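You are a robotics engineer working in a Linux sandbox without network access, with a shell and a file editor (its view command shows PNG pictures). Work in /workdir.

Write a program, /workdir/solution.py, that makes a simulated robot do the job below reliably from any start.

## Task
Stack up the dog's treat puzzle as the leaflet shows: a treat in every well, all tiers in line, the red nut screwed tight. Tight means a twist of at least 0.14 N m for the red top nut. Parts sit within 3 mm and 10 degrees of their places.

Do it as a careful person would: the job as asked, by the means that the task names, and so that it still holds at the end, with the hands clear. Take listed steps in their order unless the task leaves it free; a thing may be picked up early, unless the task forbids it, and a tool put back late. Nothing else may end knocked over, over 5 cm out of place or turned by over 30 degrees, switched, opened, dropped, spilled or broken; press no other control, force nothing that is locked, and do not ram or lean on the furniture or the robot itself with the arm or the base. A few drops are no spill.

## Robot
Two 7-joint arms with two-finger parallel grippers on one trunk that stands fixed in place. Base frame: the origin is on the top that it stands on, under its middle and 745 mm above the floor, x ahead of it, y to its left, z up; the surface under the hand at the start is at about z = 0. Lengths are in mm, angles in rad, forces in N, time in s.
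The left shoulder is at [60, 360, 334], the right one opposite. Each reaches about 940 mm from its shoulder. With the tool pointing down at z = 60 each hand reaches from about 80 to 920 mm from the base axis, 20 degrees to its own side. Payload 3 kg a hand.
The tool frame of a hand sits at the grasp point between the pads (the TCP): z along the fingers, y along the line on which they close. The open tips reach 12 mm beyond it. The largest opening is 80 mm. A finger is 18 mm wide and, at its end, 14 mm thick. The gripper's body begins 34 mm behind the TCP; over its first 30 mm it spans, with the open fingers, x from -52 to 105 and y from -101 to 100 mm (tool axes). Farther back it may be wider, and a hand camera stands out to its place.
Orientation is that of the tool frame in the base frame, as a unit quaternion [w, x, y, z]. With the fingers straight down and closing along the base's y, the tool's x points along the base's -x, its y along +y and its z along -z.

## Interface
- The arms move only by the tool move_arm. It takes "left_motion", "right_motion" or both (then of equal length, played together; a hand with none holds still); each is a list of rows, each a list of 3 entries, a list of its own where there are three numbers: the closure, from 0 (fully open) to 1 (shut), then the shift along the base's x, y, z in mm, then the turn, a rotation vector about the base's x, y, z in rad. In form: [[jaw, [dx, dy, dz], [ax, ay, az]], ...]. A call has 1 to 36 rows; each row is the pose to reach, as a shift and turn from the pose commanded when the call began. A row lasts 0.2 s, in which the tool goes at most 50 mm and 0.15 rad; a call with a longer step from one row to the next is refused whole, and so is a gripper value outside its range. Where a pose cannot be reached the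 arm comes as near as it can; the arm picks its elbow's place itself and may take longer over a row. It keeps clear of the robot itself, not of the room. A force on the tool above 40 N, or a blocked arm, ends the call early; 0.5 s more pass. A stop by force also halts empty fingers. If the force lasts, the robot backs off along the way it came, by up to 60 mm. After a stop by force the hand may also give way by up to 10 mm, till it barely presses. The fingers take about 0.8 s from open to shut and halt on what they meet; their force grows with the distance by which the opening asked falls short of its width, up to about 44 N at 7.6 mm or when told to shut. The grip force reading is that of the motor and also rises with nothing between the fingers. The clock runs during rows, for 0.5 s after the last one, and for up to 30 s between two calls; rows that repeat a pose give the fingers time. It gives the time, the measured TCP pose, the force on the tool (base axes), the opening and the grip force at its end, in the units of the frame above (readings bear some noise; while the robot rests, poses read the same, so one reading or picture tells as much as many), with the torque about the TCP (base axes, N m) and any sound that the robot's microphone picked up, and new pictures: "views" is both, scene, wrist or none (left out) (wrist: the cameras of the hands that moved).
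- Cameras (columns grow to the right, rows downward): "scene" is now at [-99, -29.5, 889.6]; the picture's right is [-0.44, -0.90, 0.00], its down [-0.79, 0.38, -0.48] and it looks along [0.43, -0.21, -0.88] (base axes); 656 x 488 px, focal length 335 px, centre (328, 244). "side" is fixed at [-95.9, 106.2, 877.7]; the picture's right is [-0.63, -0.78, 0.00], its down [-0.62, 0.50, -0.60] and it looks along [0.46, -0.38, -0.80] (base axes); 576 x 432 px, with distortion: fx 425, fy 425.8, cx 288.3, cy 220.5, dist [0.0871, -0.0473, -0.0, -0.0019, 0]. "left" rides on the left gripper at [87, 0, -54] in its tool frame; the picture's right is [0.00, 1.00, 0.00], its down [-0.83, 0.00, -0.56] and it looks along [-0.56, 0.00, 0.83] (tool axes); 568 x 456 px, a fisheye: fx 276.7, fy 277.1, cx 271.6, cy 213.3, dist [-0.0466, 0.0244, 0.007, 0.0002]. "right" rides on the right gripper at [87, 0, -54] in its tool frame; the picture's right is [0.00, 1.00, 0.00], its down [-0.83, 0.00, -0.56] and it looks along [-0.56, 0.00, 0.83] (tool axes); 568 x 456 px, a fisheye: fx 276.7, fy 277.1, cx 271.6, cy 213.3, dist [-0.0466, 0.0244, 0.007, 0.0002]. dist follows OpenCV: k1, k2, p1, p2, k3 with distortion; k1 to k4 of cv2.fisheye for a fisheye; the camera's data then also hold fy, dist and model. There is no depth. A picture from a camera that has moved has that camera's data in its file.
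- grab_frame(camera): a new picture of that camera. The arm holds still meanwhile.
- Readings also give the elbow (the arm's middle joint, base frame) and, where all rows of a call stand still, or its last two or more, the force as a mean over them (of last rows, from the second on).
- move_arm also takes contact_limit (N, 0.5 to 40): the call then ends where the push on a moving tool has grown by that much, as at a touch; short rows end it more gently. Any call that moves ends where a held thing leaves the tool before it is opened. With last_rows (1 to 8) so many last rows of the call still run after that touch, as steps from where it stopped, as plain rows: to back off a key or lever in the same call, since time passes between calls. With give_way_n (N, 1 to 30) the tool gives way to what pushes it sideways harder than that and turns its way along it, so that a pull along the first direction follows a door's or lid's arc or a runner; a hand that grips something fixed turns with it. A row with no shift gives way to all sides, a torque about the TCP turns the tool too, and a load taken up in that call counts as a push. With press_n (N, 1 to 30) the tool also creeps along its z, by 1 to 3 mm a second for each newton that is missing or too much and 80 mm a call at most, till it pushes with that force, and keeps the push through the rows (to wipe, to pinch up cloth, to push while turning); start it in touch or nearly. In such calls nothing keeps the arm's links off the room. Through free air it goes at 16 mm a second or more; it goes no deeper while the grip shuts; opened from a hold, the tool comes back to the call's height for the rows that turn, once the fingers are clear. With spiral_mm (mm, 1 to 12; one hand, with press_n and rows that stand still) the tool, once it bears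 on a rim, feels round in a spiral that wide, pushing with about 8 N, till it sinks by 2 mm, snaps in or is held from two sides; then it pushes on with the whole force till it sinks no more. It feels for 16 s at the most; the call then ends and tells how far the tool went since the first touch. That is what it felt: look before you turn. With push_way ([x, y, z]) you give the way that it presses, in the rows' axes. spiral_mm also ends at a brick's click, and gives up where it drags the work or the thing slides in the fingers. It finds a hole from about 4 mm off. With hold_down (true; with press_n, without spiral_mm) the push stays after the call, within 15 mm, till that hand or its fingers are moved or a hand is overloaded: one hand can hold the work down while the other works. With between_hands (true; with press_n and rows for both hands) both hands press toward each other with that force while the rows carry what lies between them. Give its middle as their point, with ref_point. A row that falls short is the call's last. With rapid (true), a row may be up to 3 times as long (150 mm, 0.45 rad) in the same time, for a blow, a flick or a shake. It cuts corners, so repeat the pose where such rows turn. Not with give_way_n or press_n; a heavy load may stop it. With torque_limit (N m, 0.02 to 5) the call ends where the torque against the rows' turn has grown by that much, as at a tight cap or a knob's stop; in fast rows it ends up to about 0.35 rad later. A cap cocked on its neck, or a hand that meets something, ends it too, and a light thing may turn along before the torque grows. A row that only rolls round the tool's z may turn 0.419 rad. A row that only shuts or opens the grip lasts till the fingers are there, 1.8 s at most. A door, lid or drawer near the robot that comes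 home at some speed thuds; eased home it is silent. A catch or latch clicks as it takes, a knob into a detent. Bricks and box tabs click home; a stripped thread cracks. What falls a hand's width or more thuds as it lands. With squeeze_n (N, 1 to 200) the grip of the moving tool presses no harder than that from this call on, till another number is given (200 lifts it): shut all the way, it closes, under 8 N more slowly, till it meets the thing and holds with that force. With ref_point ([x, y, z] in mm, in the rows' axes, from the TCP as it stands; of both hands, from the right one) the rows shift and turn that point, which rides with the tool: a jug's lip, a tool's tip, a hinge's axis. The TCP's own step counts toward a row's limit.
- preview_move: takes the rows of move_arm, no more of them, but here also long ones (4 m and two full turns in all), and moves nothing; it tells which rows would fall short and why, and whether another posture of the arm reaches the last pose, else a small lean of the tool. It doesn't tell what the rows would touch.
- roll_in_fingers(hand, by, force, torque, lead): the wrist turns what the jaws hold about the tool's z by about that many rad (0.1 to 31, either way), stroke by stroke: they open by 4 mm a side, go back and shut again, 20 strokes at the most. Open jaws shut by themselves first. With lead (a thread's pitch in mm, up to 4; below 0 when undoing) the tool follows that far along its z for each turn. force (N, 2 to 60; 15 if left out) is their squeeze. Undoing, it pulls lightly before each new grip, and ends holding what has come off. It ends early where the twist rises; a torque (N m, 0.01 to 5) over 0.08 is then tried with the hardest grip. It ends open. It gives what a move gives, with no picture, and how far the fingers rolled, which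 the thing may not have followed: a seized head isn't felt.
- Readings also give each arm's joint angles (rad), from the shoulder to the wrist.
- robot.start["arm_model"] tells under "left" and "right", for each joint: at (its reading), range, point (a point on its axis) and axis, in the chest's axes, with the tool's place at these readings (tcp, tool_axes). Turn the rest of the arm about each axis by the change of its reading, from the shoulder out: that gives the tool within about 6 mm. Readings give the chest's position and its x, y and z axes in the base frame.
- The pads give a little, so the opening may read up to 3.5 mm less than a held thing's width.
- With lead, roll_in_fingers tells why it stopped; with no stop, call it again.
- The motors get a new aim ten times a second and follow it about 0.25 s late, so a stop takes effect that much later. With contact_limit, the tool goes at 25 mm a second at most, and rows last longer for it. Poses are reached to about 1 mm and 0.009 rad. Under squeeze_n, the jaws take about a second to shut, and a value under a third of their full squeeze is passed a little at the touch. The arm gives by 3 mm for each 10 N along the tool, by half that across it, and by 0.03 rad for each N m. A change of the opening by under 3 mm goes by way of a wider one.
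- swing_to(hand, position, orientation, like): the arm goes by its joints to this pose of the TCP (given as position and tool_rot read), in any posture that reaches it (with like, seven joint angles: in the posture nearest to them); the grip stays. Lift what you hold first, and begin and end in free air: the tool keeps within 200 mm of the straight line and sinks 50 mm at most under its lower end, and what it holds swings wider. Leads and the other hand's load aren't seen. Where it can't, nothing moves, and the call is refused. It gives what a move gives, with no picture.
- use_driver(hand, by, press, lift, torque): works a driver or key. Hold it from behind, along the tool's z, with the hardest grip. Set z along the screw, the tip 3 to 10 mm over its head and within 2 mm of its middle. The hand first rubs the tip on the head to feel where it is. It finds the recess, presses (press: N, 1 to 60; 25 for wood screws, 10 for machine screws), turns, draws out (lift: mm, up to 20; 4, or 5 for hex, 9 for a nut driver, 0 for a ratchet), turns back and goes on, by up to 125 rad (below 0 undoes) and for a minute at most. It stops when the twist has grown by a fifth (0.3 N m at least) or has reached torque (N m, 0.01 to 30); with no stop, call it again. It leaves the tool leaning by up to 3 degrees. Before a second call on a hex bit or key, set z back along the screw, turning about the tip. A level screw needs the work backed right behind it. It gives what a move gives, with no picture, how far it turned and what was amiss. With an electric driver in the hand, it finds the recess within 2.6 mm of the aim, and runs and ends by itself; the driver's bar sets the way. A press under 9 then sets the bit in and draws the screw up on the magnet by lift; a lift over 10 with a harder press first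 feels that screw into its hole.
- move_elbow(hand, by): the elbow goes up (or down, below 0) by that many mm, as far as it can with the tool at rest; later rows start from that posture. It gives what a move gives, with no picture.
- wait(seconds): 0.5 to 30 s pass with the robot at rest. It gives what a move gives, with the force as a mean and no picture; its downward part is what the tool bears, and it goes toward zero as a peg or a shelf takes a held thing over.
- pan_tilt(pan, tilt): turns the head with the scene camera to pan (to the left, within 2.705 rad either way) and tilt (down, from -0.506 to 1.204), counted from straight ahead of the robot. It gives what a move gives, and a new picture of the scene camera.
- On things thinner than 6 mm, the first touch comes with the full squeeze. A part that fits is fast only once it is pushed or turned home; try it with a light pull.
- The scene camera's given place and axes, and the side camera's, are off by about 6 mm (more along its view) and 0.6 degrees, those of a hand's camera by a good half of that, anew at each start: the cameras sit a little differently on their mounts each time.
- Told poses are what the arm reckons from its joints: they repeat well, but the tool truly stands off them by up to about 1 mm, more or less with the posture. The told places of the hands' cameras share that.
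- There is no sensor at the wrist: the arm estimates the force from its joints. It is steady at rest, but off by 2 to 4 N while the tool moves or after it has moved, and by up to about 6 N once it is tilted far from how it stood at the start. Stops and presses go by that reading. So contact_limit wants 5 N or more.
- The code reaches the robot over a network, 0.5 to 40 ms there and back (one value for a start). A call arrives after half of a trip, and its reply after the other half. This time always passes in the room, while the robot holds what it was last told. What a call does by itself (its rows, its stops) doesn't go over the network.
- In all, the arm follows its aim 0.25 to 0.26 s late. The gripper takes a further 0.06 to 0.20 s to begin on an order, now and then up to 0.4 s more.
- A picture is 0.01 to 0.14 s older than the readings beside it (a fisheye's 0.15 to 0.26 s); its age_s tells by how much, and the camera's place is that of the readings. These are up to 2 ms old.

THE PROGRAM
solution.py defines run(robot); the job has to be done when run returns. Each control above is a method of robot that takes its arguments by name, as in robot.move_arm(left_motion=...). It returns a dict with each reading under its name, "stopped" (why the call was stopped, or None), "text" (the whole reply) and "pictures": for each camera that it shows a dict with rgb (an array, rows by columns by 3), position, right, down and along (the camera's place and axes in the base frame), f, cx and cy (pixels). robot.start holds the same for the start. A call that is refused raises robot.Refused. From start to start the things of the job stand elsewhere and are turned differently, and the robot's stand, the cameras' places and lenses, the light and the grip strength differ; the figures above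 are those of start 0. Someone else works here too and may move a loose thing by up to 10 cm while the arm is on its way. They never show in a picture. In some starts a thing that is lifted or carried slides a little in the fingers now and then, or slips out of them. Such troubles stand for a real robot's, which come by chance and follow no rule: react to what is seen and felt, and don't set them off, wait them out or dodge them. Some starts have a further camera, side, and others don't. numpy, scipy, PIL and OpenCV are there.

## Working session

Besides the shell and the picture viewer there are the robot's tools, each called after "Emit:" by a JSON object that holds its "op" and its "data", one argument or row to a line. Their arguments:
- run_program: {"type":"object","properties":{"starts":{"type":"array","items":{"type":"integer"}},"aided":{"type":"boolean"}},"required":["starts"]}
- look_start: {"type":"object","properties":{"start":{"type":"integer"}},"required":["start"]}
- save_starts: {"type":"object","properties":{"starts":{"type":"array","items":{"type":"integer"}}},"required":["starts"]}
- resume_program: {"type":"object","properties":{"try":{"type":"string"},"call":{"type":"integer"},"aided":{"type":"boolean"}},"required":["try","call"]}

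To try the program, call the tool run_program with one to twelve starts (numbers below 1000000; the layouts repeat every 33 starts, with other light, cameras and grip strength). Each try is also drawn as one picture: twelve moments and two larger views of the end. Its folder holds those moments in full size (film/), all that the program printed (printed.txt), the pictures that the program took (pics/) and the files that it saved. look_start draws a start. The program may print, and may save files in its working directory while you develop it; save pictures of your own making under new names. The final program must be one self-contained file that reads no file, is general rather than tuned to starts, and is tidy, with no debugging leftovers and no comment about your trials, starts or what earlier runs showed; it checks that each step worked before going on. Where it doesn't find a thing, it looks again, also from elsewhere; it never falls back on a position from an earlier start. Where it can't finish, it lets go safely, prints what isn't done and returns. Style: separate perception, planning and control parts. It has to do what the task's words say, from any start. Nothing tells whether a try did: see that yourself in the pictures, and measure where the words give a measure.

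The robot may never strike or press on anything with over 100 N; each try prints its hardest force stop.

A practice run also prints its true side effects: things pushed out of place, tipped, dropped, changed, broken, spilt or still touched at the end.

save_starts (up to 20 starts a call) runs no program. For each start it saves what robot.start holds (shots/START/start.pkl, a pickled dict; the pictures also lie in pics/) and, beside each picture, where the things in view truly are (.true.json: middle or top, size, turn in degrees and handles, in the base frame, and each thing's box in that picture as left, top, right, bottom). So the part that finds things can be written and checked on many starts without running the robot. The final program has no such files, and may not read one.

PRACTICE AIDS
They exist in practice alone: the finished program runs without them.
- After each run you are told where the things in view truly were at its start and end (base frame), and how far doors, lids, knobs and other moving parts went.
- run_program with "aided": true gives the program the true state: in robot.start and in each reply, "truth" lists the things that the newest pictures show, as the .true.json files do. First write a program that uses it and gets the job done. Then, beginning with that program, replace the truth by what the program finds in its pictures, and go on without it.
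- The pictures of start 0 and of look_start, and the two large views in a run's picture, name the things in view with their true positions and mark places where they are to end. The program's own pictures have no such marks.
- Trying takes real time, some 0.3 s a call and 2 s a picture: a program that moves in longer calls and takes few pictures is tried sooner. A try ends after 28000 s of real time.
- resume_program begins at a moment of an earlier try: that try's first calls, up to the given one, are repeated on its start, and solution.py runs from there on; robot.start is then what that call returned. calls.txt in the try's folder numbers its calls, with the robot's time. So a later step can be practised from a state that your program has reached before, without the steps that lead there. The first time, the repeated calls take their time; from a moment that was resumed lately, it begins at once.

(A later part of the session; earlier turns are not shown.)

View /workdir/runs/026_start49/film.png

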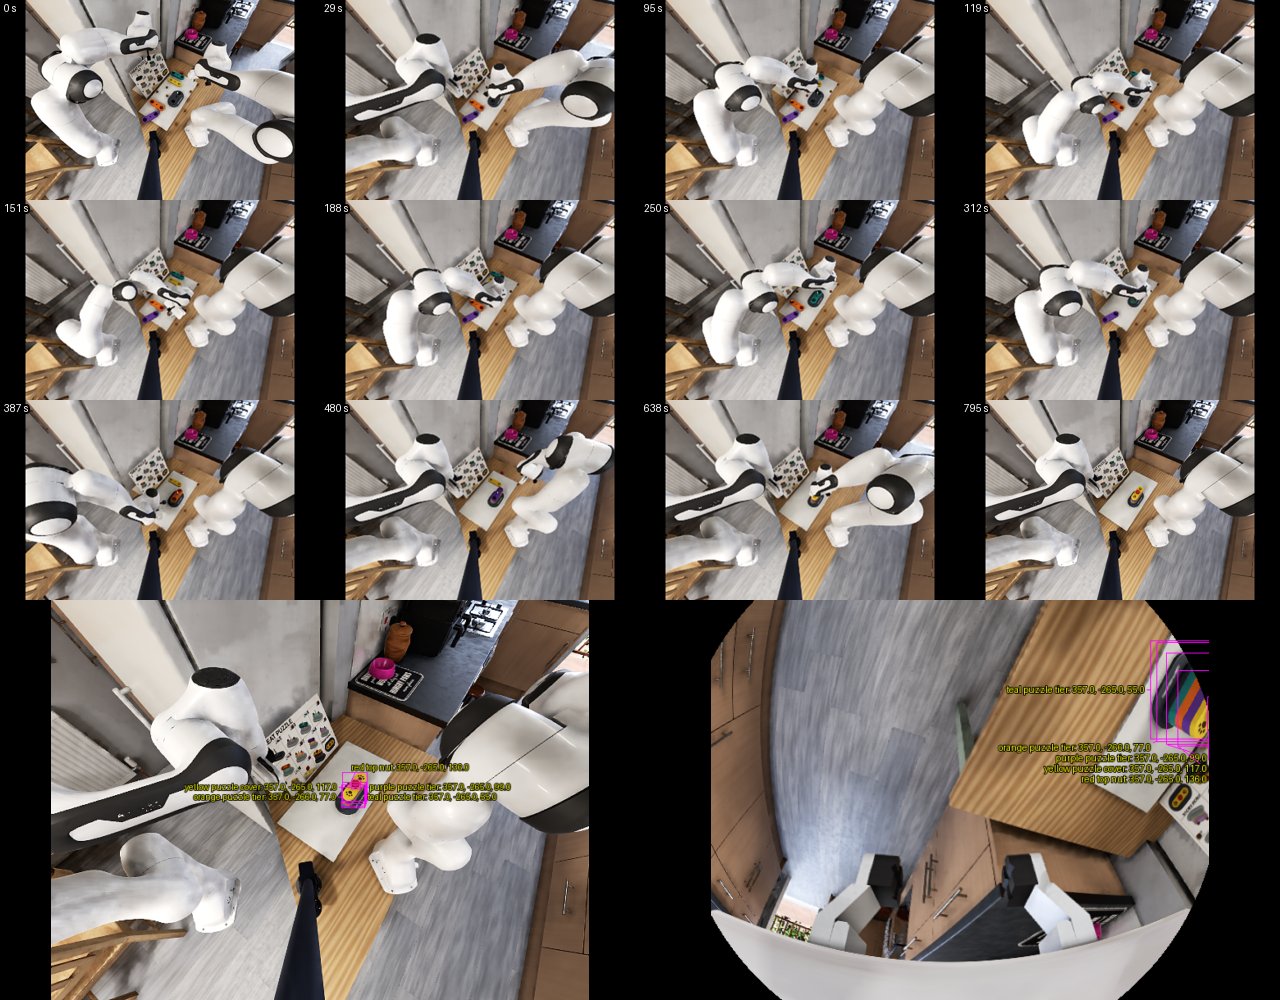

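```bash
cd /workdir; ls; wc -l src/*.py; cat build.sh; cat src/a_head.py
```

```text
__pycache__
a_self.py
a_self2.py
all.txt
build.sh
cam.py
collect.py
colstat.py
crop.py
cur.py
d1.py
d2.py
d3.py
dbgplan.py
devlog.py
devsee.py
devworld.py
e.py
ed.py
exp1.py
exp2.py
exp3.py
exp_self.py
final.py
geo1.py
geo2.py
kin0.py
kin1.py
lg.py
lib0.py
lib1.py
mont.py
ovl.py
p0.txt
p1.txt
pall.sh
pics
plantest.py
pp.sh
rp.py
runs
shots
showlog.py
sl.py
slips.py
smp.py
solution.py
src
src_023
src_026
start0
t_cal.py
t_collect.py
t_drop.py
t_ev.py
t_flip.py
t_map.py
t_marks.py
t_nut.py
t_ovl.py
t_slab.py
t_stage.py
t_survey.py
t_treat.py
tools_truth.py
v
why.py
z.py
z2.py
z3.py
z4.py
   336 src/a_head.py
   645 src/b_see.py
   732 src/c_plan.py
   580 src/d_control.py
  2293 total
#!/bin/bash
# build.sh [final] | build.sh RUN CALL
cd /workdir
cat src/a_head.py src/b_see.py src/c_plan.py src/d_control.py > final.py
if [ "$1" = final ]; then cp final.py solution.py; else cat final.py devlog.py > solution.py; fi
if [ -n "$2" ]; then echo "_REPLAY=('$1',$2)" >> solution.py; fi
if [ -n "$EXP" ]; then cat $EXP >> solution.py; fi
python3 -m py_compile solution.py
"""Stacks the dog's treat puzzle on its base and screws the red nut tight.

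Lengths are in mm and angles in rad. A pose is a 4 x 4 matrix, in the robot's base frame unless
it says otherwise. The file has four parts: the things, perception, planning and control.
"""
import copy
from collections import deque
from dataclasses import dataclass, field
from functools import cache
from itertools import product

import cv2
import numpy as np
from scipy.ndimage import gaussian_filter1d, maximum_filter
from scipy.spatial.distance import cdist
from scipy.spatial.transform import Rotation

HANDS = ("left", "right")
UP = np.array([0.0, 0.0, 1.0])
CAMERA_PLACE, CAMERA_AXIS = np.array([87.0, 0, -54]), np.array([-0.56, 0, 0.83])  # in the tool's frame


# ======================================================================================
# Geometry and the things of the job
# ======================================================================================

def frame(rotation=None, position=(0, 0, 0)):
    pose = np.eye(4)
    if rotation is not None:
        pose[:3, :3] = rotation
    pose[:3, 3] = position
    return pose


def shift(x=0.0, y=0.0, z=0.0):
    return frame(None, (x, y, z))


def turn(vector):
    return Rotation.from_rotvec(vector).as_matrix()


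def turn_between(start, end):
    """The rotation vector, in base axes, that takes one pose's axes to another's."""
    return Rotation.from_matrix(end[:3, :3] @ start[:3, :3].T).as_rotvec()


def about_z(angle):
    c, s, o = np.cos(angle), np.sin(angle), np.zeros(np.shape(angle))
    return np.stack([c, -s, o, s, c, o, o, o, o + 1], -1).reshape(np.shape(angle) + (3, 3))


def about_y(angle):
    c, s, o = np.cos(angle), np.sin(angle), np.zeros(np.shape(angle))
    return np.stack([c, o, s, o, o + 1, o, -s, o, c], -1).reshape(np.shape(angle) + (3, 3))


def level(x, y, z, yaw=0.0):
    return frame(about_z(yaw), (x, y, z))


def raised(pose, by):
    return shift(z=by) @ pose


def at_height(pose, z):
    return raised(pose, z - pose[2, 3])


def inverse(pose):
    return frame(pose[:3, :3].T, -pose[:3, :3].T @ pose[:3, 3])


def carry(pose, points):
    return np.asarray(points, float) @ pose[:3, :3].T + pose[:3, 3]


def unit(vectors):
    return vectors / np.maximum(np.linalg.norm(vectors, axis=-1, keepdims=True), 1e-9)


def yaw_of(pose):
    return np.arctan2(pose[1, 0], pose[0, 0])


def tilt_of(pose):
    return np.arccos(np.clip(pose[2, 2], -1, 1))


def slope_of(pose):
    """The tilt, whichever face is up."""
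    return min(tilt_of(pose), np.pi - tilt_of(pose))


def turned_over(pose):
    return pose @ np.diag([1.0, -1.0, -1.0, 1.0])


def apart(one, other):
    """The level distance between two poses."""
    return np.linalg.norm(one[:2, 3] - other[:2, 3])


def wrap(angle, period=2 * np.pi):
    return (angle + period / 2) % period - period / 2


@dataclass(frozen=True)
class Prism:
    """A slab with round corners, centred on its frame and long along x; a disc if half is 0."""
    half: float  # of the straight stretch along x
    radius: float
    height: float
    openings: tuple = ()  # (x, radius) of the wells and holes in its top
    half_across: float = 0.0
    bevels: tuple = ((0, 0), (0, 0))  # (inset, height) at its foot and at its top
    underside: tuple = ()  # the openings in it

    def profile(self):
        """(inset, z) of each rim, from the foot up."""
        (foot_inset, foot), (top_inset, top) = self.bevels
        end = self.height / 2
        return [*dict.fromkeys([(foot_inset, -end), (0, foot - end), (0, end - top), (top_inset, end)])]

    def outline(self, spacing):
        """Points round the outline at z = 0, and their outward normals."""
        count = 2 * max(4, round(np.pi * self.radius / spacing / 2))
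        angles = (np.arange(count) + 0.5) * np.pi / count - np.pi / 2
        normals = [np.stack([np.cos(angles), np.sin(angles), 0 * angles], 1)]
        points = [normals[0] * self.radius + np.sign(normals[0]) * (self.half, self.half_across, 0)]
        for axis, half, beside in ((0, self.half, self.half_across), (1, self.half_across, self.half)):
            count = int(2 * half / spacing)
            along = half * (1 - (2 * np.arange(count) + 1) / max(count, 1))
            normals.append(np.tile(np.eye(3)[1 - axis], (count, 1)))
            points.append(np.outer(along, np.eye(3)[axis]) + normals[-1] * (beside + self.radius))
        points, normals = np.vstack(points), np.vstack(normals)
        return np.vstack([points, -points]), np.vstack([normals, -normals])

    def rims(self, spacing=6.0):
        points = self.outline(spacing)[0]
        return np.vstack([points + UP * self.height / 2, points - UP * self.height / 2])

    def outside(self, points):
        """How far points in its frame lie outside the outline, seen along z."""
        x, y = np.abs(points[..., 0]) - self.half, np.abs(points[..., 1]) - self.half_across
        return np.hypot(np.maximum(x, 0), np.maximum(y, 0)) + np.minimum(np.maximum(x, y), 0) - self.radius

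    def skin(self, spacing=6.0):
        """Points on the rims, round the waist and over both faces."""
        xs = np.arange(-self.half - self.radius, self.half + self.radius, spacing * 1.5)
        grid = np.array([(x, y, 0.0) for x in xs for y in xs])
        face = grid[self.outside(grid) < -2]
        lift = UP * self.height / 2
        return np.vstack([self.rims(spacing), self.outline(spacing)[0], face + lift, face - lift])


WELL_X, WELL_RADIUS, WELL_DEPTH, HOLE_RADIUS = 53.0, 18.0, 18.0, 6.5
WELLS = ((-WELL_X, WELL_RADIUS), (WELL_X, WELL_RADIUS))
HOLE = ((0, HOLE_RADIUS),)
TREAT = Prism(0, 11.9, 15, bevels=((1.5, 1.5), (1.5, 1.5)))
TIER = Prism(53, 27, 22, WELLS + HOLE, underside=HOLE)
COVER = Prism(53, 27, 14, HOLE, underside=HOLE)
NUT = Prism(0, 17.3, 22.5, bevels=((2.5, 3), (3.8, 5.2)), underside=((0, 4.3),))
NUT_PITCH = 1.25

# The base's frame lies in the middle of its underside.
PLATE = Prism(40, 60, 10)
BOSS = Prism(53, 27, 24, WELLS)
POST = Prism(0, 6, 79)
STUD = Prism(0, 4, 14)
BOSS_TOP = PLATE.height + BOSS.height
POST_TOP = BOSS_TOP + POST.height + STUD.height
BASE = ((PLATE, shift(z=PLATE.height / 2)),
        (BOSS, shift(z=BOSS_TOP - BOSS.height / 2)),
        (POST, shift(z=BOSS_TOP + POST.height / 2)),
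        (STUD, shift(z=POST_TOP - STUD.height / 2)))

# The board's frame lies in the middle of its top.
BOARD = Prism(310, 0, 10, half_across=155)

# The leaflet's frame lies in the middle of its lower edge, with y toward its back.
LEAFLET_WIDTH, LEAFLET_LEAN, LEAFLET_HEIGHT, LEAFLET_DEPTH = 420.0, 136.0, 265.0, 193.0
SHEET = Prism(LEAFLET_WIDTH / 2, 0, 1, half_across=np.hypot(LEAFLET_LEAN, LEAFLET_HEIGHT) / 2)
SHEET_PLACE = frame(turn((np.arctan2(LEAFLET_HEIGHT, LEAFLET_LEAN), 0, 0)),
                    (0, LEAFLET_LEAN / 2, LEAFLET_HEIGHT / 2))

SHAPES = {"treat": TREAT, "teal": TIER, "orange": TIER, "purple": TIER, "yellow": COVER, "red": NUT}
TITLES = {"treat": "treat", "teal": "teal tier", "orange": "orange tier", "purple": "purple tier",
          "yellow": "yellow cover", "red": "red nut"}


@dataclass(eq=False)
class Part:
    kind: str
    pose: np.ndarray
    seated: bool = False
    views: list = field(default_factory=list)  # the pictures that show it as it lies now

    @property
    def shape(self):
        return SHAPES[self.kind]

    @property
    def foot(self):
        return carry(self.pose, self.shape.rims())[:, 2].min()


@dataclass
class Load:
    """A part between the fingers."""
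    hand: str
    part: Part
    in_hand: np.ndarray  # its pose in the tool's frame
    square: bool  # whether it sits true enough to be seated
    sightings: list = field(default_factory=list)  # its pose in the tool's frame, by each picture so far


@dataclass(frozen=True)
class Step:
    """One picture of the leaflet: a kind of part, and its middle in the base's frame."""
    kind: str
    x: float
    z: float


def leaflet_steps():
    steps, top = [], BOSS_TOP
    for kind in ("teal", "orange", "purple", "yellow"):
        steps += [Step("treat", x, top - WELL_DEPTH + TREAT.height / 2) for x in (-WELL_X, WELL_X)]
        steps.append(Step(kind, 0.0, top + SHAPES[kind].height / 2))
        top += SHAPES[kind].height
    return steps + [Step("red", 0.0, top + NUT.height / 2)]


@dataclass
class World:
    """What is known of the things on the table."""
    board: np.ndarray
    base: np.ndarray
    leaflet: np.ndarray
    parts: list = field(default_factory=list)
    load: Load = None

    def lacking(self, kind):
        """How many parts of a kind are not accounted for."""
        known = self.parts + ([self.load.part] if self.load else [])
        return sum(step.kind == kind for step in leaflet_steps()) - sum(part.kind == kind for part in known)

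    def off_board(self, points):
        """How far points lie outside the board's outline; below 0 over it."""
        return BOARD.outside(carry(inverse(self.board), points))

    def ground(self, points, margin=0.0):
        return np.where(self.off_board(points) < margin, BOARD.height, 0.0)

    def support(self, points):
        """The height at which a small part would rest: on the ground, the base, a slab or in a well."""
        heights = self.ground(points)
        for shape, pose in self.solids():
            if shape.half:
                local = carry(inverse(pose), points)
                off_well = np.hypot(np.abs(local[..., 0]) - WELL_X, local[..., 1])
                top = pose[2, 3] + shape.height / 2 - WELL_DEPTH * (off_well < 12) * (shape in (TIER, BOSS))
                heights = np.maximum(heights, top * (shape.outside(local) < 0))
        return heights

    def top_slab(self):
        """The uppermost tier or cover on the base, or None."""
        slabs = [part for part in self.parts if part.seated and part.shape.half]
        return max(slabs, key=lambda part: part.pose[2, 3], default=None)

    def twist(self):
        """How far the uppermost slab is out of line with the base."""
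        slab = self.top_slab()
        return wrap(yaw_of(slab.pose) - yaw_of(self.base), np.pi) if slab else 0.0

    def seat(self, step):
        return self.base @ level(0, 0, step.z, self.twist() if step.x else 0.0) @ shift(step.x)

    def move_base(self, pose):
        for part in self.parts:
            if part.seated:
                part.pose = pose @ inverse(self.base) @ part.pose
        self.base = pose

    def solids(self):
        """(prism, pose) of the base's pieces and of the parts."""
        return [(shape, self.base @ place) for shape, place in BASE] + [(part.shape, part.pose) for part in self.parts]

    def post(self):
        return self.solids()[2:4]

    def occluders(self, part, eye):
        """The solids beside a part that may hide it from an eye, or be taken for it."""
        rims = carry(part.pose, part.shape.rims(12))
        rays = rims + unit(eye - rims) * np.arange(6, 150, 6)[:, None, None]
        found = []
        for shape, pose in self.solids():
            local = carry(inverse(pose), rays)
            between = ((shape.outside(local) < 3) & (np.abs(local[..., 2]) < shape.height / 2)).any()
            confusing = (shape is TREAT or not part.shape.half) and pose[2, 3] + shape.height / 2 > rims[:, 2].min() + 3
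            if (between or confusing) and shape.outside(carry(inverse(pose), part.pose[:3, 3])) > 0:
                found.append((shape, pose))
        return found

    def off_base(self, part):
        """How far a part's middle lies outside the base's outline."""
        return PLATE.outside(carry(inverse(self.base), part.pose[:3, 3]))

    def loose(self, kind=None):
        return [part for part in self.parts if not part.seated and kind in (None, part.kind)]


FINGER_REACH = 12.0
FULL_OPENING = 80.0
HAND_BOXES = np.array([  # lowest and highest corner, in the tool's frame
    [(-24, -102, -108), (24, 102, -34)],  # body
    [(-56, -17, -85), (-24, 17, -47)],  # plug
    [(68, -16, -90), (106, 16, -48)],  # camera
    [(24, -12, -110), (70, 12, -78)],  # its stalk
    [(-44, -44, -170), (44, 44, -104)],  # wrist
    [(-28, -100, -160), (28, 100, -104)],  # its handle and cable
], float)
BOX_CORNERS = np.array([(i, j, k) for i in (0, 1) for j in (0, 1) for k in (0, 1)])


def hand_boxes(opening):
    side = opening / 2
    fingers = [[(-9, side, -6), (9, side + 14.5, FINGER_REACH)],
               [(-11, side, -34), (11, side + 26, -6)]]
    mirrored = [[(low[0], -high[1], low[2]), (high[0], -low[1], high[2])] for low, high in fingers]
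    return np.concatenate([fingers, mirrored, HAND_BOXES])


def box_corners(boxes):
    return np.stack([boxes[:, BOX_CORNERS[:, i], i] for i in range(3)], -1)
```

```bash
cd /workdir; cat src/c_plan.py | head -c 29000
```

```text
# ======================================================================================
# Planning
# ======================================================================================

def tool_axes(yaw, pitch=0.0):
    """Fingers down, the camera looking toward yaw; pitch lifts the camera's side."""
    return about_z(yaw) @ np.diag([-1.0, 1.0, -1.0]) @ about_y(pitch)


def balls(points, radius=0.0):
    points = np.asarray(points, float).reshape(-1, 3)
    return np.column_stack([points, np.broadcast_to(radius, len(points))])


class Arm:
    """The kinematics of one arm."""
    UPPER, FORE, WRIST = np.array([82.5, 0, 316]), np.array([-82.5, 0, 384]), np.array([-88.0, 0, 207])
    SPAN = 810.0  # from the shoulder to the last joint
    RADII = np.array([62, 62, 68, 68, 62, 62, 62, 60, 55, 55, 55, 55], float)

    def __init__(self, start, hand):
        model = start["arm_model"][hand]
        self.shoulder = np.add(model["point"][0], start["chest position"])
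        self.low, self.high = np.array(model["range"], float).T
        self.signs = np.ones(7)
        self.signs[::2] = np.sign(model["axis"][0][2])

    def chain(self, posture):
        """The tool's pose, and balls that enclose the links."""
        q = np.asarray(posture) * self.signs
        upper = about_z(q[0]) @ about_y(q[1]) @ about_z(q[2])
        fore = upper @ about_y(q[3])
        last = fore @ about_z(q[4]) @ about_y(q[5])
        elbow = self.shoulder + upper @ self.UPPER
        wrist = elbow + fore @ self.FORE
        pivot = about_z(q[0]) @ (0, 58, 0)
        centres = [self.shoulder + pivot, self.shoulder - pivot,
                   self.shoulder + upper @ (0, 0, 120), self.shoulder + upper @ (0, 0, 220),
                   elbow + upper @ (0, 50, 0), elbow + upper @ (0, -50, 0),
                   elbow + fore @ (-82.5, 0, 110), elbow + fore @ (-82.5, 0, 240),
                   wrist + last @ (0, 50, 0), wrist + last @ (0, -50, 0),
                   wrist + last @ (-88, 0, -25), wrist + last @ (-88, 0, 45)]
        return frame(last @ about_z(q[6]), wrist + last @ self.WRIST), balls(centres, self.RADII)

    def postures(self, tool):
        """Postures that give this tool pose, for a row of angles of the last joint."""
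        q7 = np.linspace(self.low[6], self.high[6], 200) * self.signs[6]
        last = tool[:3, :3] @ about_z(-q7)
        span = tool[:3, 3] - last @ self.WRIST - self.shoulder
        a, b = np.linalg.norm(self.UPPER), np.linalg.norm(self.FORE)
        straight = np.arctan2(self.UPPER[0], self.UPPER[2]) - np.arctan2(self.FORE[0], self.FORE[2])
        found = []
        with np.errstate(invalid="ignore"):
            q4 = straight + np.arccos(((span ** 2).sum(1) - a * a - b * b) / (2 * a * b))
            in_fore = about_y(-q4) @ self.UPPER + self.FORE
            in_last = np.einsum("nji,nj->ni", last, span)
            bend = np.arccos(in_fore[:, 2] / np.hypot(in_last[:, 0], in_last[:, 2]))
            for way in (1, -1):
                q6 = way * bend - np.arctan2(in_last[:, 0], in_last[:, 2])
                bent = np.einsum("nij,nj->ni", about_y(q6), in_last)
                q5 = np.arctan2(in_fore[:, 1], in_fore[:, 0]) - np.arctan2(bent[:, 1], bent[:, 0])
                upper = last @ about_y(-q6) @ about_z(-q5) @ about_y(-q4)
                for s in (1, -1):
                    q1 = np.arctan2(s * upper[:, 1, 2], s * upper[:, 0, 2])
                    q3 = np.arctan2(s * upper[:, 2, 1], -s * upper[:, 2, 0])
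                    found.append(np.stack([q1, s * np.arccos(upper[:, 2, 2]), q3, q4, q5, q6, q7], 1))
            q = (np.concatenate(found) * self.signs - self.low) % (2 * np.pi) + self.low
            return q[(self.slack(q) > 0.06) & (np.abs(q[:, 2]) < 1.5) & (np.abs(q[:, 4]) < 2.0)]

    def slack(self, postures):
        return np.minimum(postures - self.low, self.high - postures).min(-1)

    def strain(self, postures):
        """Low for a posture with the elbow up, a straight forearm and room in each joint."""
        room = np.minimum(postures - self.low, self.high - postures)
        crowded = (np.maximum(0.45 - room, 0) ** 2).sum(-1) * 9
        twists = np.abs(postures[..., [2, 4]])
        return crowded + twists @ (0.5, 0.4) + np.maximum(twists - 0.9, 0) @ (5, 3)

    def nearest(self, tool, posture):
        """The posture for a nearby tool pose that this one leads to, or None."""
        found = self.postures(tool)
        if not len(found):
            return None
        steps = np.linalg.norm(found - posture, axis=1)
        return found[steps.argmin()] if steps.min() < 1.2 else None

    def foot(self):
        x, y = self.shoulder[:2]
        column = [(x + dx, y, z) for z in (0, 35, 70, 105) for dx in (0, -70)]
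        neck = [(x, y, z) for z in (170, 205, 240, 275)]
        return np.vstack([balls(column, 98), balls(neck, 70)])

    def body(self, posture):
        """Balls that enclose the whole arm and its hand."""
        tool, links = self.chain(posture)
        hand = [(0, y, z) for y in (-60, 0, 60) for z in (-20, -70, -125)] + [(70, 0, -70)]
        return np.vstack([links, balls(carry(tool, hand), 52)])


def trunk_balls():
    foot = [(36 * np.cos(a), 36 * np.sin(a), z) for a in np.arange(16) * np.pi / 8 for z in (12, 38)]
    plate = [(x, y, 96) for x in range(-114, 67, 12) for y in (-20, -7, 7, 20)]
    heights = np.arange(60, 880, 20)
    pole = np.stack([np.interp(heights, (120, 430, 890), (0, -70, -100)), 0 * heights, heights], 1)
    return np.vstack([balls(foot, 20), balls(plate, 11), balls(pole, np.where(heights < 90, 36, 26))])


def leaflet_balls():
    xs = np.linspace(-LEAFLET_WIDTH / 2, LEAFLET_WIDTH / 2, 29)
    sheet = [(x, LEAFLET_LEAN * t, LEAFLET_HEIGHT * t) for x in xs for t in np.linspace(0, 1, 21)]
    prop = [(x, y, z) for x in xs[[0, -1]] for y in np.linspace(20, LEAFLET_DEPTH, 10)
            for z in np.arange(0, min(y / LEAFLET_LEAN, 0.9) * LEAFLET_HEIGHT, 25)]
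    return np.array(sheet + prop)


class Obstacles:
    """Everything that one arm has to keep clear of, as balls over the board and the table."""
    PLENTY = 35.0
    WRIST_TO_SHOULDER = 170.0  # what the robot keeps between one arm's wrist and the other's shoulder
    SKINS = {shape: shape.skin() for shape in (TREAT, TIER, COVER, NUT, PLATE, BOSS)}
    LEAFLET = leaflet_balls()

    def __init__(self, world, other_arm, stand, without=None, stack=True):
        self.world, self.other_shoulder = world, other_arm[:2, :3]
        tall = [other_arm, stand, balls(carry(world.leaflet, self.LEAFLET), 5)]
        for shape, offset in BASE[2:]:
            zs = np.arange(shape.height / 2 - shape.radius + 1, -shape.height / 2, -3.0)
            tall.append(balls(carry(world.base @ offset, np.outer(zs, UP)), shape.radius))
        solids = [(part.shape, part.pose) for part in world.parts
                  if part is not without and (stack or not part.seated)]
        if stack:
            solids += [(shape, world.base @ offset) for shape, offset in BASE[:2]]
        self.tall = np.vstack(tall)
        self.balls = np.vstack(tall + [balls(carry(pose, self.SKINS[shape])) for shape, pose in solids])

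    def room(self, tool, boxes):
        """The least distance from boxes in the tool's frame to anything that stands on the table."""
        local, radii = (self.balls[:, :3] - tool[:3, 3]) @ tool[:3, :3], self.balls[:, 3]
        out = np.maximum(boxes[:, 0].min(0) - local, local - boxes[:, 1].max(0))
        near = np.maximum(np.maximum(out[:, 0], out[:, 1]), out[:, 2]) < radii + self.PLENTY
        local = local[near].T[:, None]
        out = np.maximum(np.maximum(boxes[:, 0].T[..., None] - local, local - boxes[:, 1].T[..., None]), 0)
        return (np.sqrt((out * out).sum(0).min(0)) - radii[near]).min(initial=self.PLENTY)

    def height(self, tool, boxes):
        """The least height of boxes in the tool's frame over the board or the table."""
        corners = carry(tool, box_corners(boxes).reshape(-1, 3))
        return (corners[:, 2] - self.world.ground(corners, margin=2.0)).min()

    def room_along(self, poses, boxes, least):
        """The least room on a way down, or None if that is too little."""
        if self.height(poses[-1], boxes) < min(least, 1.5):
            return None
        if len(poses) == 2:
            poses = [poses[0] * (1 - share) + poses[1] * share for share in (0.0, 0.3, 0.55, 0.8, 1.0)]
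        room = self.PLENTY
        for pose in poses[::-1]:
            room = min(room, self.room(pose, boxes))
            if room < least:
                return None
        return room

    def room_for_links(self, links):
        moving = links[3:]
        distance = cdist(moving[:, :3], self.tall[:, :3]) - self.tall[:, 3]
        wrist = cdist(links[8:10, :3], self.other_shoulder).min() - self.WRIST_TO_SHOULDER
        return min((distance.min(1) - moving[:, 3]).min(), (moving[:, 2] - moving[:, 3]).min() - 50, wrist)


@dataclass(frozen=True)
class Handling:
    """How a kind of part is gripped."""
    grip_height: float  # of the point between the pads, over the part's middle
    squeeze: float  # N


HANDLING = {TREAT: Handling(4.5, 5), TIER: Handling(-1, 200), COVER: Handling(1.5, 200), NUT: Handling(0, 15)}
PAD = 8.0  # from the TCP to the point between the pads
HOVER = 85.0
RELAY_COST = 6.0
LEVEL_ENOUGH = np.radians(10)
PITCH_RANGE = np.radians((-28, 48))
PITCHES = np.radians((0, 15, -15, 30, 44))
STEEP_VIEWS, SLANT_VIEWS = (34, 17, 0), (0,)  # the hand's pitch in degrees; at 34 its camera looks straight down
YAWS = np.arange(24) * np.pi / 12
SLAB_OFFSETS = (0, 15, -15, 28, -28, 39, -39, 46, -46, 52, -52)  # of the pads from a slab's middle
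END_OFFSET = 43  # beyond it, a slab's end can swing through under the palm
PARKED = {"left": np.array([0.96, -0.7, 0, 2.5, 0, 1.34, 0.0]),
          "right": np.array([-1.2, -0.35, 0, 2.35, 0, 1.14, -0.8])}


@dataclass
class Reach:
    """A way in for one hand: it swings to the first pose, and goes straight on through the others."""
    hand: str
    poses: list
    posture: np.ndarray
    cost: float


@dataclass
class Grip:
    tool: np.ndarray
    in_hand: np.ndarray  # the part's pose in the tool's frame, once the fingers have closed
    opening: float  # of the fingers as they come down
    square: bool  # whether the part will sit true enough to be seated
    plumb: bool = False  # whether the hand comes straight down, and not along its fingers

    def off(self, by):
        """The tool's pose on its way in."""
        return raised(self.tool, by) if self.plumb else backed(self.tool, by)


@dataclass
class Stroke:
    """The fingertips come down on a part and draw it along."""
    reach: Reach
    opening: float
    way: np.ndarray
    cost: float


@dataclass
class Pick:
    part: Part
    grip: Grip
    reach: Reach
    to_seat: bool  # else the part has to be laid down and gripped anew
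    cost: float


def backed(tool, by):
    return tool @ shift(z=-by)


def other_hand(hand):
    return HANDS[1 - HANDS.index(hand)]


def load_boxes(shape, in_hand):
    rims = shape.rims()
    slices = np.array_split(carry(in_hand, rims[rims[:, 0].argsort()]), 8 if shape.half else 1)
    return np.array([[points.min(0), points.max(0)] for points in slices])


def gap_between(part, other):
    return other.shape.outside(carry(inverse(other.pose) @ part.pose, part.shape.rims())).min()


def cheapest(candidates, evaluate):
    """The cheapest result of evaluate, given (lower bound of the cost, candidate) pairs."""
    best = None
    for bound, candidate in sorted(candidates, key=lambda pair: pair[0]):
        if best is not None and bound >= best.cost - 0.45:
            break
        result = evaluate(candidate)
        if result is not None:
            result.cost += bound
            if best is None or result.cost < best.cost:
                best = result
    return best


def slab_grips(part):
    """(cost, pose of the pads, the part's pose between them, whether that is sure) across a slab's width,
    or across its thickness if it lies on its side. One that is upside down is best taken by its end."""
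    shape = part.shape
    for quarters in range(4):
        rolled = frame(turn((quarters * np.pi / 2, 0, 0)))
        face = part.pose @ rolled
        roll = np.arctan2(face[2, 1], face[2, 2])
        leans = {0.0, *np.round(np.array([0.0, 0.08, -0.08]) - roll, 2), round(-roll / 2, 2)} if abs(roll) < 1 else ()
        for lean, yaw, offset, pitch in product(leans, (0, np.pi), SLAB_OFFSETS, PITCHES):
            settled = face @ frame(turn((lean, 0, 0)))
            tips = (FINGER_REACH - PAD) * np.cos(pitch) + 9 * abs(np.sin(pitch))
            height = 12 if quarters % 2 else max(HANDLING[shape].grip_height, tips + 2.2 - shape.height / 2)
            pads = settled @ frame(tool_axes(yaw, pitch), (offset * np.cos(yaw), 0, height + 25 * abs(lean)))
            cost = abs(offset) / 40 + 3 * abs(pitch)
            if quarters == 2:
                cost = 2 + 6 * (PITCHES.max() - pitch) if offset > END_OFFSET and pitch > 0.5 else cost + 7
            yield cost + 8 * abs(lean), pads, settled @ rolled.T, abs(lean) < 0.09 and not quarters


def round_grips(part):
    """The same for a treat or the nut. One that lies askew is taken so that it can be righted, if possible."""
    middle = part.pose[:3, 3]
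    if tilt_of(part.pose) < LEVEL_ENOUGH:
        for yaw, pitch, roll in product(YAWS, PITCHES, (0, 0.2, -0.2)):
            axes = tool_axes(yaw, pitch) @ turn((roll, 0, 0))
            pads = frame(axes, middle + UP * HANDLING[part.shape].grip_height)
            yield 4 * abs(pitch) + 8 * abs(roll), pads, frame(about_z(yaw), middle), not roll
        for yaw, pitch in product(YAWS, np.radians((-20, -25, -30, 40, 46, 51))):
            off_middle = about_z(yaw) @ (5 * np.sign(pitch), 0, HANDLING[part.shape].grip_height + 0.5)
            yield 2 + 2 * abs(pitch), frame(tool_axes(yaw, pitch), middle + off_middle), frame(about_z(yaw), middle), False
        return
    lean, tilt = np.arctan2(part.pose[1, 2], part.pose[0, 2]), tilt_of(part.pose)
    places = ((0, 1.5), (4.5, 1.5), (-4.5, 1.5), (0, 6), (0, 12))
    for yaw, pitch, (along, up) in product(lean + YAWS, np.radians((0, -10, -18, -27, 15, 30, 42, 47)), places):
        askew = wrap(lean - yaw, np.pi) * (slope_of(part.pose) > LEVEL_ENOUGH)
        if up > 2 and abs(askew) < 1.3 or along and abs(askew) > 0.3:
            continue
        settled = frame(about_z(-askew * (abs(askew) < 0.6)) @ part.pose[:3, :3], middle)
        pads = frame(tool_axes(yaw, pitch), middle + about_z(yaw) @ (along, 0, up))
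        left = abs(righting(part.shape, inverse(pads) @ settled)[1])
        rights_it = abs(askew) < 0.6 and left < max(np.radians(35), tilt - np.radians(50))
        cost = 4 * (left - max(0, tilt - np.pi / 2)) + 5 * abs(askew) if rights_it else 7 + abs(np.sin(2 * askew))
        yield cost + abs(pitch) + (abs(along) + up) / 5, pads, settled, False


def grips(part):
    """(cost, grip) for the ways to take hold of a part. In a narrow place the fingers open less, or
    come down to one side and draw the part over as they close."""
    found = []
    for cost, pads, settled, square in (slab_grips if part.shape.half else round_grips)(part):
        in_hand = inverse(backed(pads, PAD)) @ settled
        width = part.shape.height if on_edge(part.shape, in_hand) else 2 * part.shape.radius
        for more, spare, aside in ((0, 16, 0), (0.8, 8, 0), (1.6, 24, 8), (1.6, 24, -8)):
            found.append((cost + more, Grip(pads @ shift(0, aside, -PAD), in_hand, width + spare, square)))
        if abs(pads[2, 0]) > 0.3:
            found.append((cost + 1, Grip(backed(pads, PAD), in_hand, width + 10, square, plumb=True)))
    return found


def touches(face, yaws, pitches, fingers):
    """(cost, grip) for the ways to set fingertips on the middle of a face. fingers gives pairs of
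    the opening, and the place between or under the tips along the tool's y."""
    for yaw, pitch, (opening, aside) in product(yaws, pitches, fingers):
        axes = tool_axes(yaw, pitch)
        lowest_edge = axes @ (-9 * np.sign(pitch), aside, FINGER_REACH)
        yield 3 * abs(pitch), Grip(face @ frame(axes, -lowest_edge), None, opening, False, plumb=True)


def on_edge(shape, in_hand):
    """Whether it is a slab that is held across its thickness."""
    return shape.half and abs(in_hand[1, 2]) > 0.7


def righting(shape, in_hand):
    """The tool's pitch that brings a held part nearest to level, and the tilt that is left."""
    if shape.half:
        needed = wrap(np.arctan2(in_hand[2, 0], in_hand[0, 0]), np.pi)
    else:
        needed = np.arctan2(in_hand[0, 2], -in_hand[2, 2])
    pitch = np.clip(needed, *PITCH_RANGE)
    return pitch, needed - pitch


def way_down(shape, in_hand, spot, yaw):
    """Tool poses that set a held part down on a spot. A slab on edge is leant so that it settles top up."""
    lean = 0.6 * np.sign(in_hand[1, 2]) * bool(on_edge(shape, in_hand))
    tool = frame(turn(about_z(yaw)[:, 0] * lean) @ tool_axes(yaw, righting(shape, in_hand)[0]))
    corners = carry(tool, box_corners(hand_boxes(2 * shape.radius + 12)))
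    held = tool @ in_hand
    lowest = min(carry(held, shape.rims())[:, 2].min(), corners[..., 2].min() - 1.5)
    tool[:3, 3] = spot - (held[0, 3], held[1, 3], lowest - 0.5)
    return [raised(tool, 45), tool]


def way_over(shape, in_hand, spot, yaw):
    """Tool poses that turn over a slab held by its end. Its far end is set down past the upright, and
    it pivots between the pads as they come down along an arc, which widens so that it cannot jam."""
    pads, end, steep = carry(inverse(in_hand), PAD * UP), shape.half + shape.radius, np.radians(70)
    lever = np.array([-abs(pads[0]) - end, 0, pads[2] + shape.height / 2])
    first = (0, steep, righting(shape, in_hand)[0] + steep - np.pi)
    arc = []
    for wider, rise, pitch in np.linspace(first, (10, 0.05, -0.15), 9):
        point = spot + about_z(yaw) @ (about_y(rise) @ lever + (end - wider, 0, 0.5))
        arc.append(backed(frame(tool_axes(yaw, pitch), point), PAD))
    return [raised(arc[0], 30), *arc]


def seat_poses(step, seat, in_hand):
    """Tool poses that hold a part at its seat, or over it where the fingers cannot follow."""
    shape = SHAPES[step.kind]
    tools = [seat @ frame(about_z(yaw)) @ inverse(in_hand) for yaw in ((0, np.pi) if shape.half else YAWS)]
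    if shape is not TREAT:
        return tools
    rim = seat[2, 3] - TREAT.height / 2 + WELL_DEPTH
    tips = box_corners(hand_boxes(2 * TREAT.radius)[:4]).reshape(-1, 3)
    return [raised(tool, rim + 1.5 - carry(tool, tips)[:, 2].min()) for tool in tools]


class Planner:
    """Chooses hands, grips, postures and routes. The idle arm is taken to be parked."""

    def __init__(self, start, world):
        self.world = world
        self.arms = {hand: Arm(start, hand) for hand in HANDS}
        self.stand = np.vstack([trunk_balls()] + [arm.foot() for arm in self.arms.values()])
        self.banned = []  # (hand, tool pose) that the robot failed to reach

    def obstacles(self, hand, without=None, idle=None, stack=True, swinging=False):
        """The robot wants more room between its arms in a swing than in a straight move."""
        other = other_hand(hand)
        body = self.arms[other].body(PARKED[other] if idle is None else idle) + (0, 0, 0, 55 if swinging else 17)
        shoulder = balls(self.arms[hand].shoulder, 110)
        return Obstacles(self.world, body, np.vstack([self.stand, shoulder]), without, stack)

    def reach(self, hand, poses, boxes, obstacles, least=3.0):
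        """The best posture for a way through these poses, or None."""
        arm = self.arms[hand]
        if any(h == hand and np.abs(pose - end)[:3, :3].max() < 0.2 and np.linalg.norm((pose - end)[:3, 3]) < 25
               for h, pose in self.banned for end in poses):
            return None
        if np.linalg.norm(carry(poses[-1], -arm.WRIST * UP) - arm.shoulder) > arm.SPAN:
            return None
        room = obstacles.room_along(poses, boxes, least)
        if room is None:
            return None
        postures = arm.postures(poses[-1])
        strain = arm.strain(postures)
        tried = []
        for index in np.argsort(strain):
            last = postures[index]
            if any(np.linalg.norm(last - before) < 0.35 for before in tried):
                continue
            if len(tried) == 8:
                break
            tried.append(last)
            back = [last]
            for pose in poses[-2::-1]:
                back.append(arm.nearest(pose, back[-1]))
                if back[-1] is None:
                    break
            else:
                link_room = min(obstacles.room_for_links(arm.chain(posture)[1]) for posture in back)
                if link_room > 2:
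                    tightness = 0.25 * max(0, least + 7 - room) + 0.04 * max(0, 35 - link_room)
                    return Reach(hand, poses, back[-1], arm.strain(np.array(back)).max() + tightness)
        return None

    # ---- looking ----

    def viewpoint(self, hand, point, distance, unlike, pitches):
        """A pose from which the hand's camera looks down on a point, from a new side if it can."""
        obstacles, boxes = self.obstacles(hand, swinging=True), hand_boxes(FULL_OPENING)
        candidates = []
        for yaw in YAWS:
            for pitch in np.radians(pitches):
                axes = tool_axes(yaw, pitch)
                camera = np.asarray(point) - axes @ CAMERA_AXIS * distance
                sight = np.linspace(camera, point, 12)[:7]
                if (cdist(sight, obstacles.tall[:, :3]) > obstacles.tall[:, 3] + 5).all():
                    alike = sum(max(0, np.cos(yaw - used) + 0.4) ** 2 for used in unlike)
                    candidates.append((0.6 - pitch + alike, frame(axes, camera - axes @ CAMERA_PLACE)))
        return cheapest(candidates, lambda tool: self.reach(hand, [tool], boxes, obstacles, least=30))

    def lookout(self, reach, part):
        """A posture beside the top of a way down, from which a held slab does not hide the stack."""
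        arm, top = self.arms[reach.hand], reach.poses[0]
        obstacles, boxes = self.obstacles(reach.hand), hand_boxes(2 * part.shape.radius + 10)
        found = [self.straight(arm, reach.posture, top[:3, 1] * aside + UP * 10, boxes, obstacles, 10)
                 for aside in (85, -85)]
        return min((posture for posture in found if posture is not None), key=arm.strain, default=reach.posture)

    # ---- picking and placing ----

    def grasp(self, hand, grip, obstacles, least=3.0):
        return self.reach(hand, [grip.off(HOVER), grip.tool], hand_boxes(grip.opening), obstacles, least)

    def adjust(self, pick, before):
        """Fits a pick to a part whose pose was thought to be another. Returns whether it still suits."""
        part, grip, hand = pick.part, pick.grip, pick.reach.hand
        axis_moved = (slope_of if part.shape is TREAT else tilt_of)(inverse(before) @ part.pose)
        if apart(before, part.pose) > 25 or axis_moved > (0.08 if part.shape.half else 0.2):
            return False
        change = part.pose @ inverse(before) if part.shape.half else shift(*(part.pose - before)[:3, 3])
        grip.tool = change @ grip.tool
        pick.reach.poses = [grip.off(HOVER), grip.tool]
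        return self.obstacles(hand, part).room_along(pick.reach.poses, hand_boxes(grip.opening), 0.1) is not None

    def placing(self, hand, part, step, in_hand, near=None):
        """The way down to a step's seat with the part in the hand."""
        if abs(righting(part.shape, in_hand)[0]) > np.radians(3 if part.shape is NUT else 20) and near is None:
            return None
        seat, obstacles = self.world.seat(step), self.obstacles(hand, part, stack=False)
        boxes = hand_boxes(2 * part.shape.radius + 10)
        clear = self.world.base[2, 3] + POST_TOP + 14
        candidates = []
        for tool in seat_poses(step, seat, in_hand):
            above = max(30.0, clear + part.shape.height / 2 - (tool @ in_hand)[2, 3])
            turning = 0 if near is None else np.linalg.norm(turn_between(near, tool))
            post_hides = tool[:2, 0] @ unit((self.world.base - seat)[:2, 3]) > 0.8
            candidates.append((turning * (0.2 if near is None else 1.0) + post_hides, [raised(tool, above), tool]))
        return cheapest(candidates, lambda poses: self.reach(hand, poses, boxes, obstacles, least=2.0))

    def direct_pick(self, part, step, busy, limit=RELAY_COST):
        """The best grip with which one hand can bring the part all the way to its seat."""
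        obstacles = {hand: self.obstacles(hand, part) for hand in HANDS}
        placings = {}

        def evaluate(candidate):
            hand, grip = candidate
            key = (hand, tuple(np.round(grip.in_hand, 2).ravel() + 0.0))
            reach = placings.get(key, True) and self.grasp(hand, grip, obstacles[hand])
            if reach and key not in placings:
                placings[key] = self.placing(hand, part, step, grip.in_hand)
            return reach and placings[key] and Pick(part, grip, reach, True, reach.cost + placings[key].cost)

        return cheapest([(cost + 0.3 * (hand != busy), (hand, grip)) for cost, grip in grips(part)
                         for hand in HANDS if grip.square and cost < limit], evaluate)

    def any_pick(self, part, busy, limit=np.inf):
        obstacles = {hand: self.obstacles(hand, part) for hand in HANDS}
        least = 1.2 if self.world.off_base(part) < 0 else 3.0

        def evaluate(candidate):
            hand, grip = candidate
            reach = self.grasp(hand, grip, obstacles[hand], least)
            return reach and Pick(part, grip, reach, False, reach.cost + RELAY_COST)

        return cheapest([(cost + 0.3 * (hand != busy), (hand, grip))
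                         for cost, grip in grips(part) for hand in HANDS if cost < limit], evaluate)

    def pick(self, step, busy):
        """What to take next for a step, with which hand and how. Parts on the base go first, then
        those beside it, before the stack grows."""
        rings = ([], [], [])
        for part in sorted(self.world.loose(step.kind), key=self.crowding):
            rings[np.digitize(self.world.off_base(part), (0, 70))].append(part)
        return next(filter(None, (self.best_pick(parts, step, busy) for parts in rings)), None)

    def best_pick(self, parts, step, busy):
        picks = []
        for choose in (lambda part: self.direct_pick(part, step, busy), lambda part: self.any_pick(part, busy)):
            for part in parts:
                picks += filter(None, [choose(part)])
                if picks and picks[-1].cost < 2.5:
                    break
            if any(pick.cost < RELAY_COST + 1 for pick in picks):
                break
        return min(picks, key=lambda pick: pick.cost, default=None)

    def stroke(self, found, way, obstacles, boxes=hand_boxes):
        """The best of these (cost, hand, grip) with which the fingertips can go the given way."""
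        def evaluate(candidate):
            hand, grip = candidate
            first, last = (self.reach(hand, [raised(tool, HOVER), tool], boxes(grip.opening), obstacles[hand])
                           for tool in (grip.tool, shift(*way) @ grip.tool))
            return first and last and Stroke(first, grip.opening, way, first.cost)

        return cheapest([(cost, (hand, grip)) for cost, hand, grip in found], evaluate)

    def nudge(self, well, treat, busy):
        """A stroke that brings a treat to the middle of its well, with one finger in the well and
        the other beside the stack."""
        way = (well - treat)[:3, 3] * (1, 1, 0)
        face = shift(*-way * min(1.0, 4.5 / max(np.linalg.norm(way), 0.1))) @ raised(well, TREAT.height / 2)
        found = [(cost + 0.3 * (hand != busy), hand, grip)
                 for cost, grip in touches(face, YAWS, (0.0,), [(50, 32)]) for hand in HANDS]
        obstacles = {hand: self.obstacles(hand) for hand in HANDS}
        return self.stroke(found, way, obstacles, lambda opening: hand_boxes(opening)[1:])

    def drag(self, part, busy):
        """A stroke that draws a part to where it can be gripped, or None."""
        pose, shape = part.pose, part.shape
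        obstacles = {hand: self.obstacles(hand, part) for hand in HANDS}
        pitches = np.radians((0, -15, -30, 25, 48))
        if shape.half:
            top = (pose if pose[2, 2] > 0 else turned_over(pose)) @ shift(z=shape.height / 2)
            found = [(cost + abs(x) / 50, grip) for x in (0, WELL_X, -WELL_X)
                     for cost, grip in touches(top @ shift(x), YAWS, pitches, [(30, 0)])]
        else:
            top = level(*pose[:2, 3], 2 * pose[2, 3] - part.foot)
            found = touches(top, YAWS, pitches, [(0, 0), (60, 37), (60, -37)])
        found = [(cost + 0.3 * (hand != busy), hand, grip) for cost, grip in f
```

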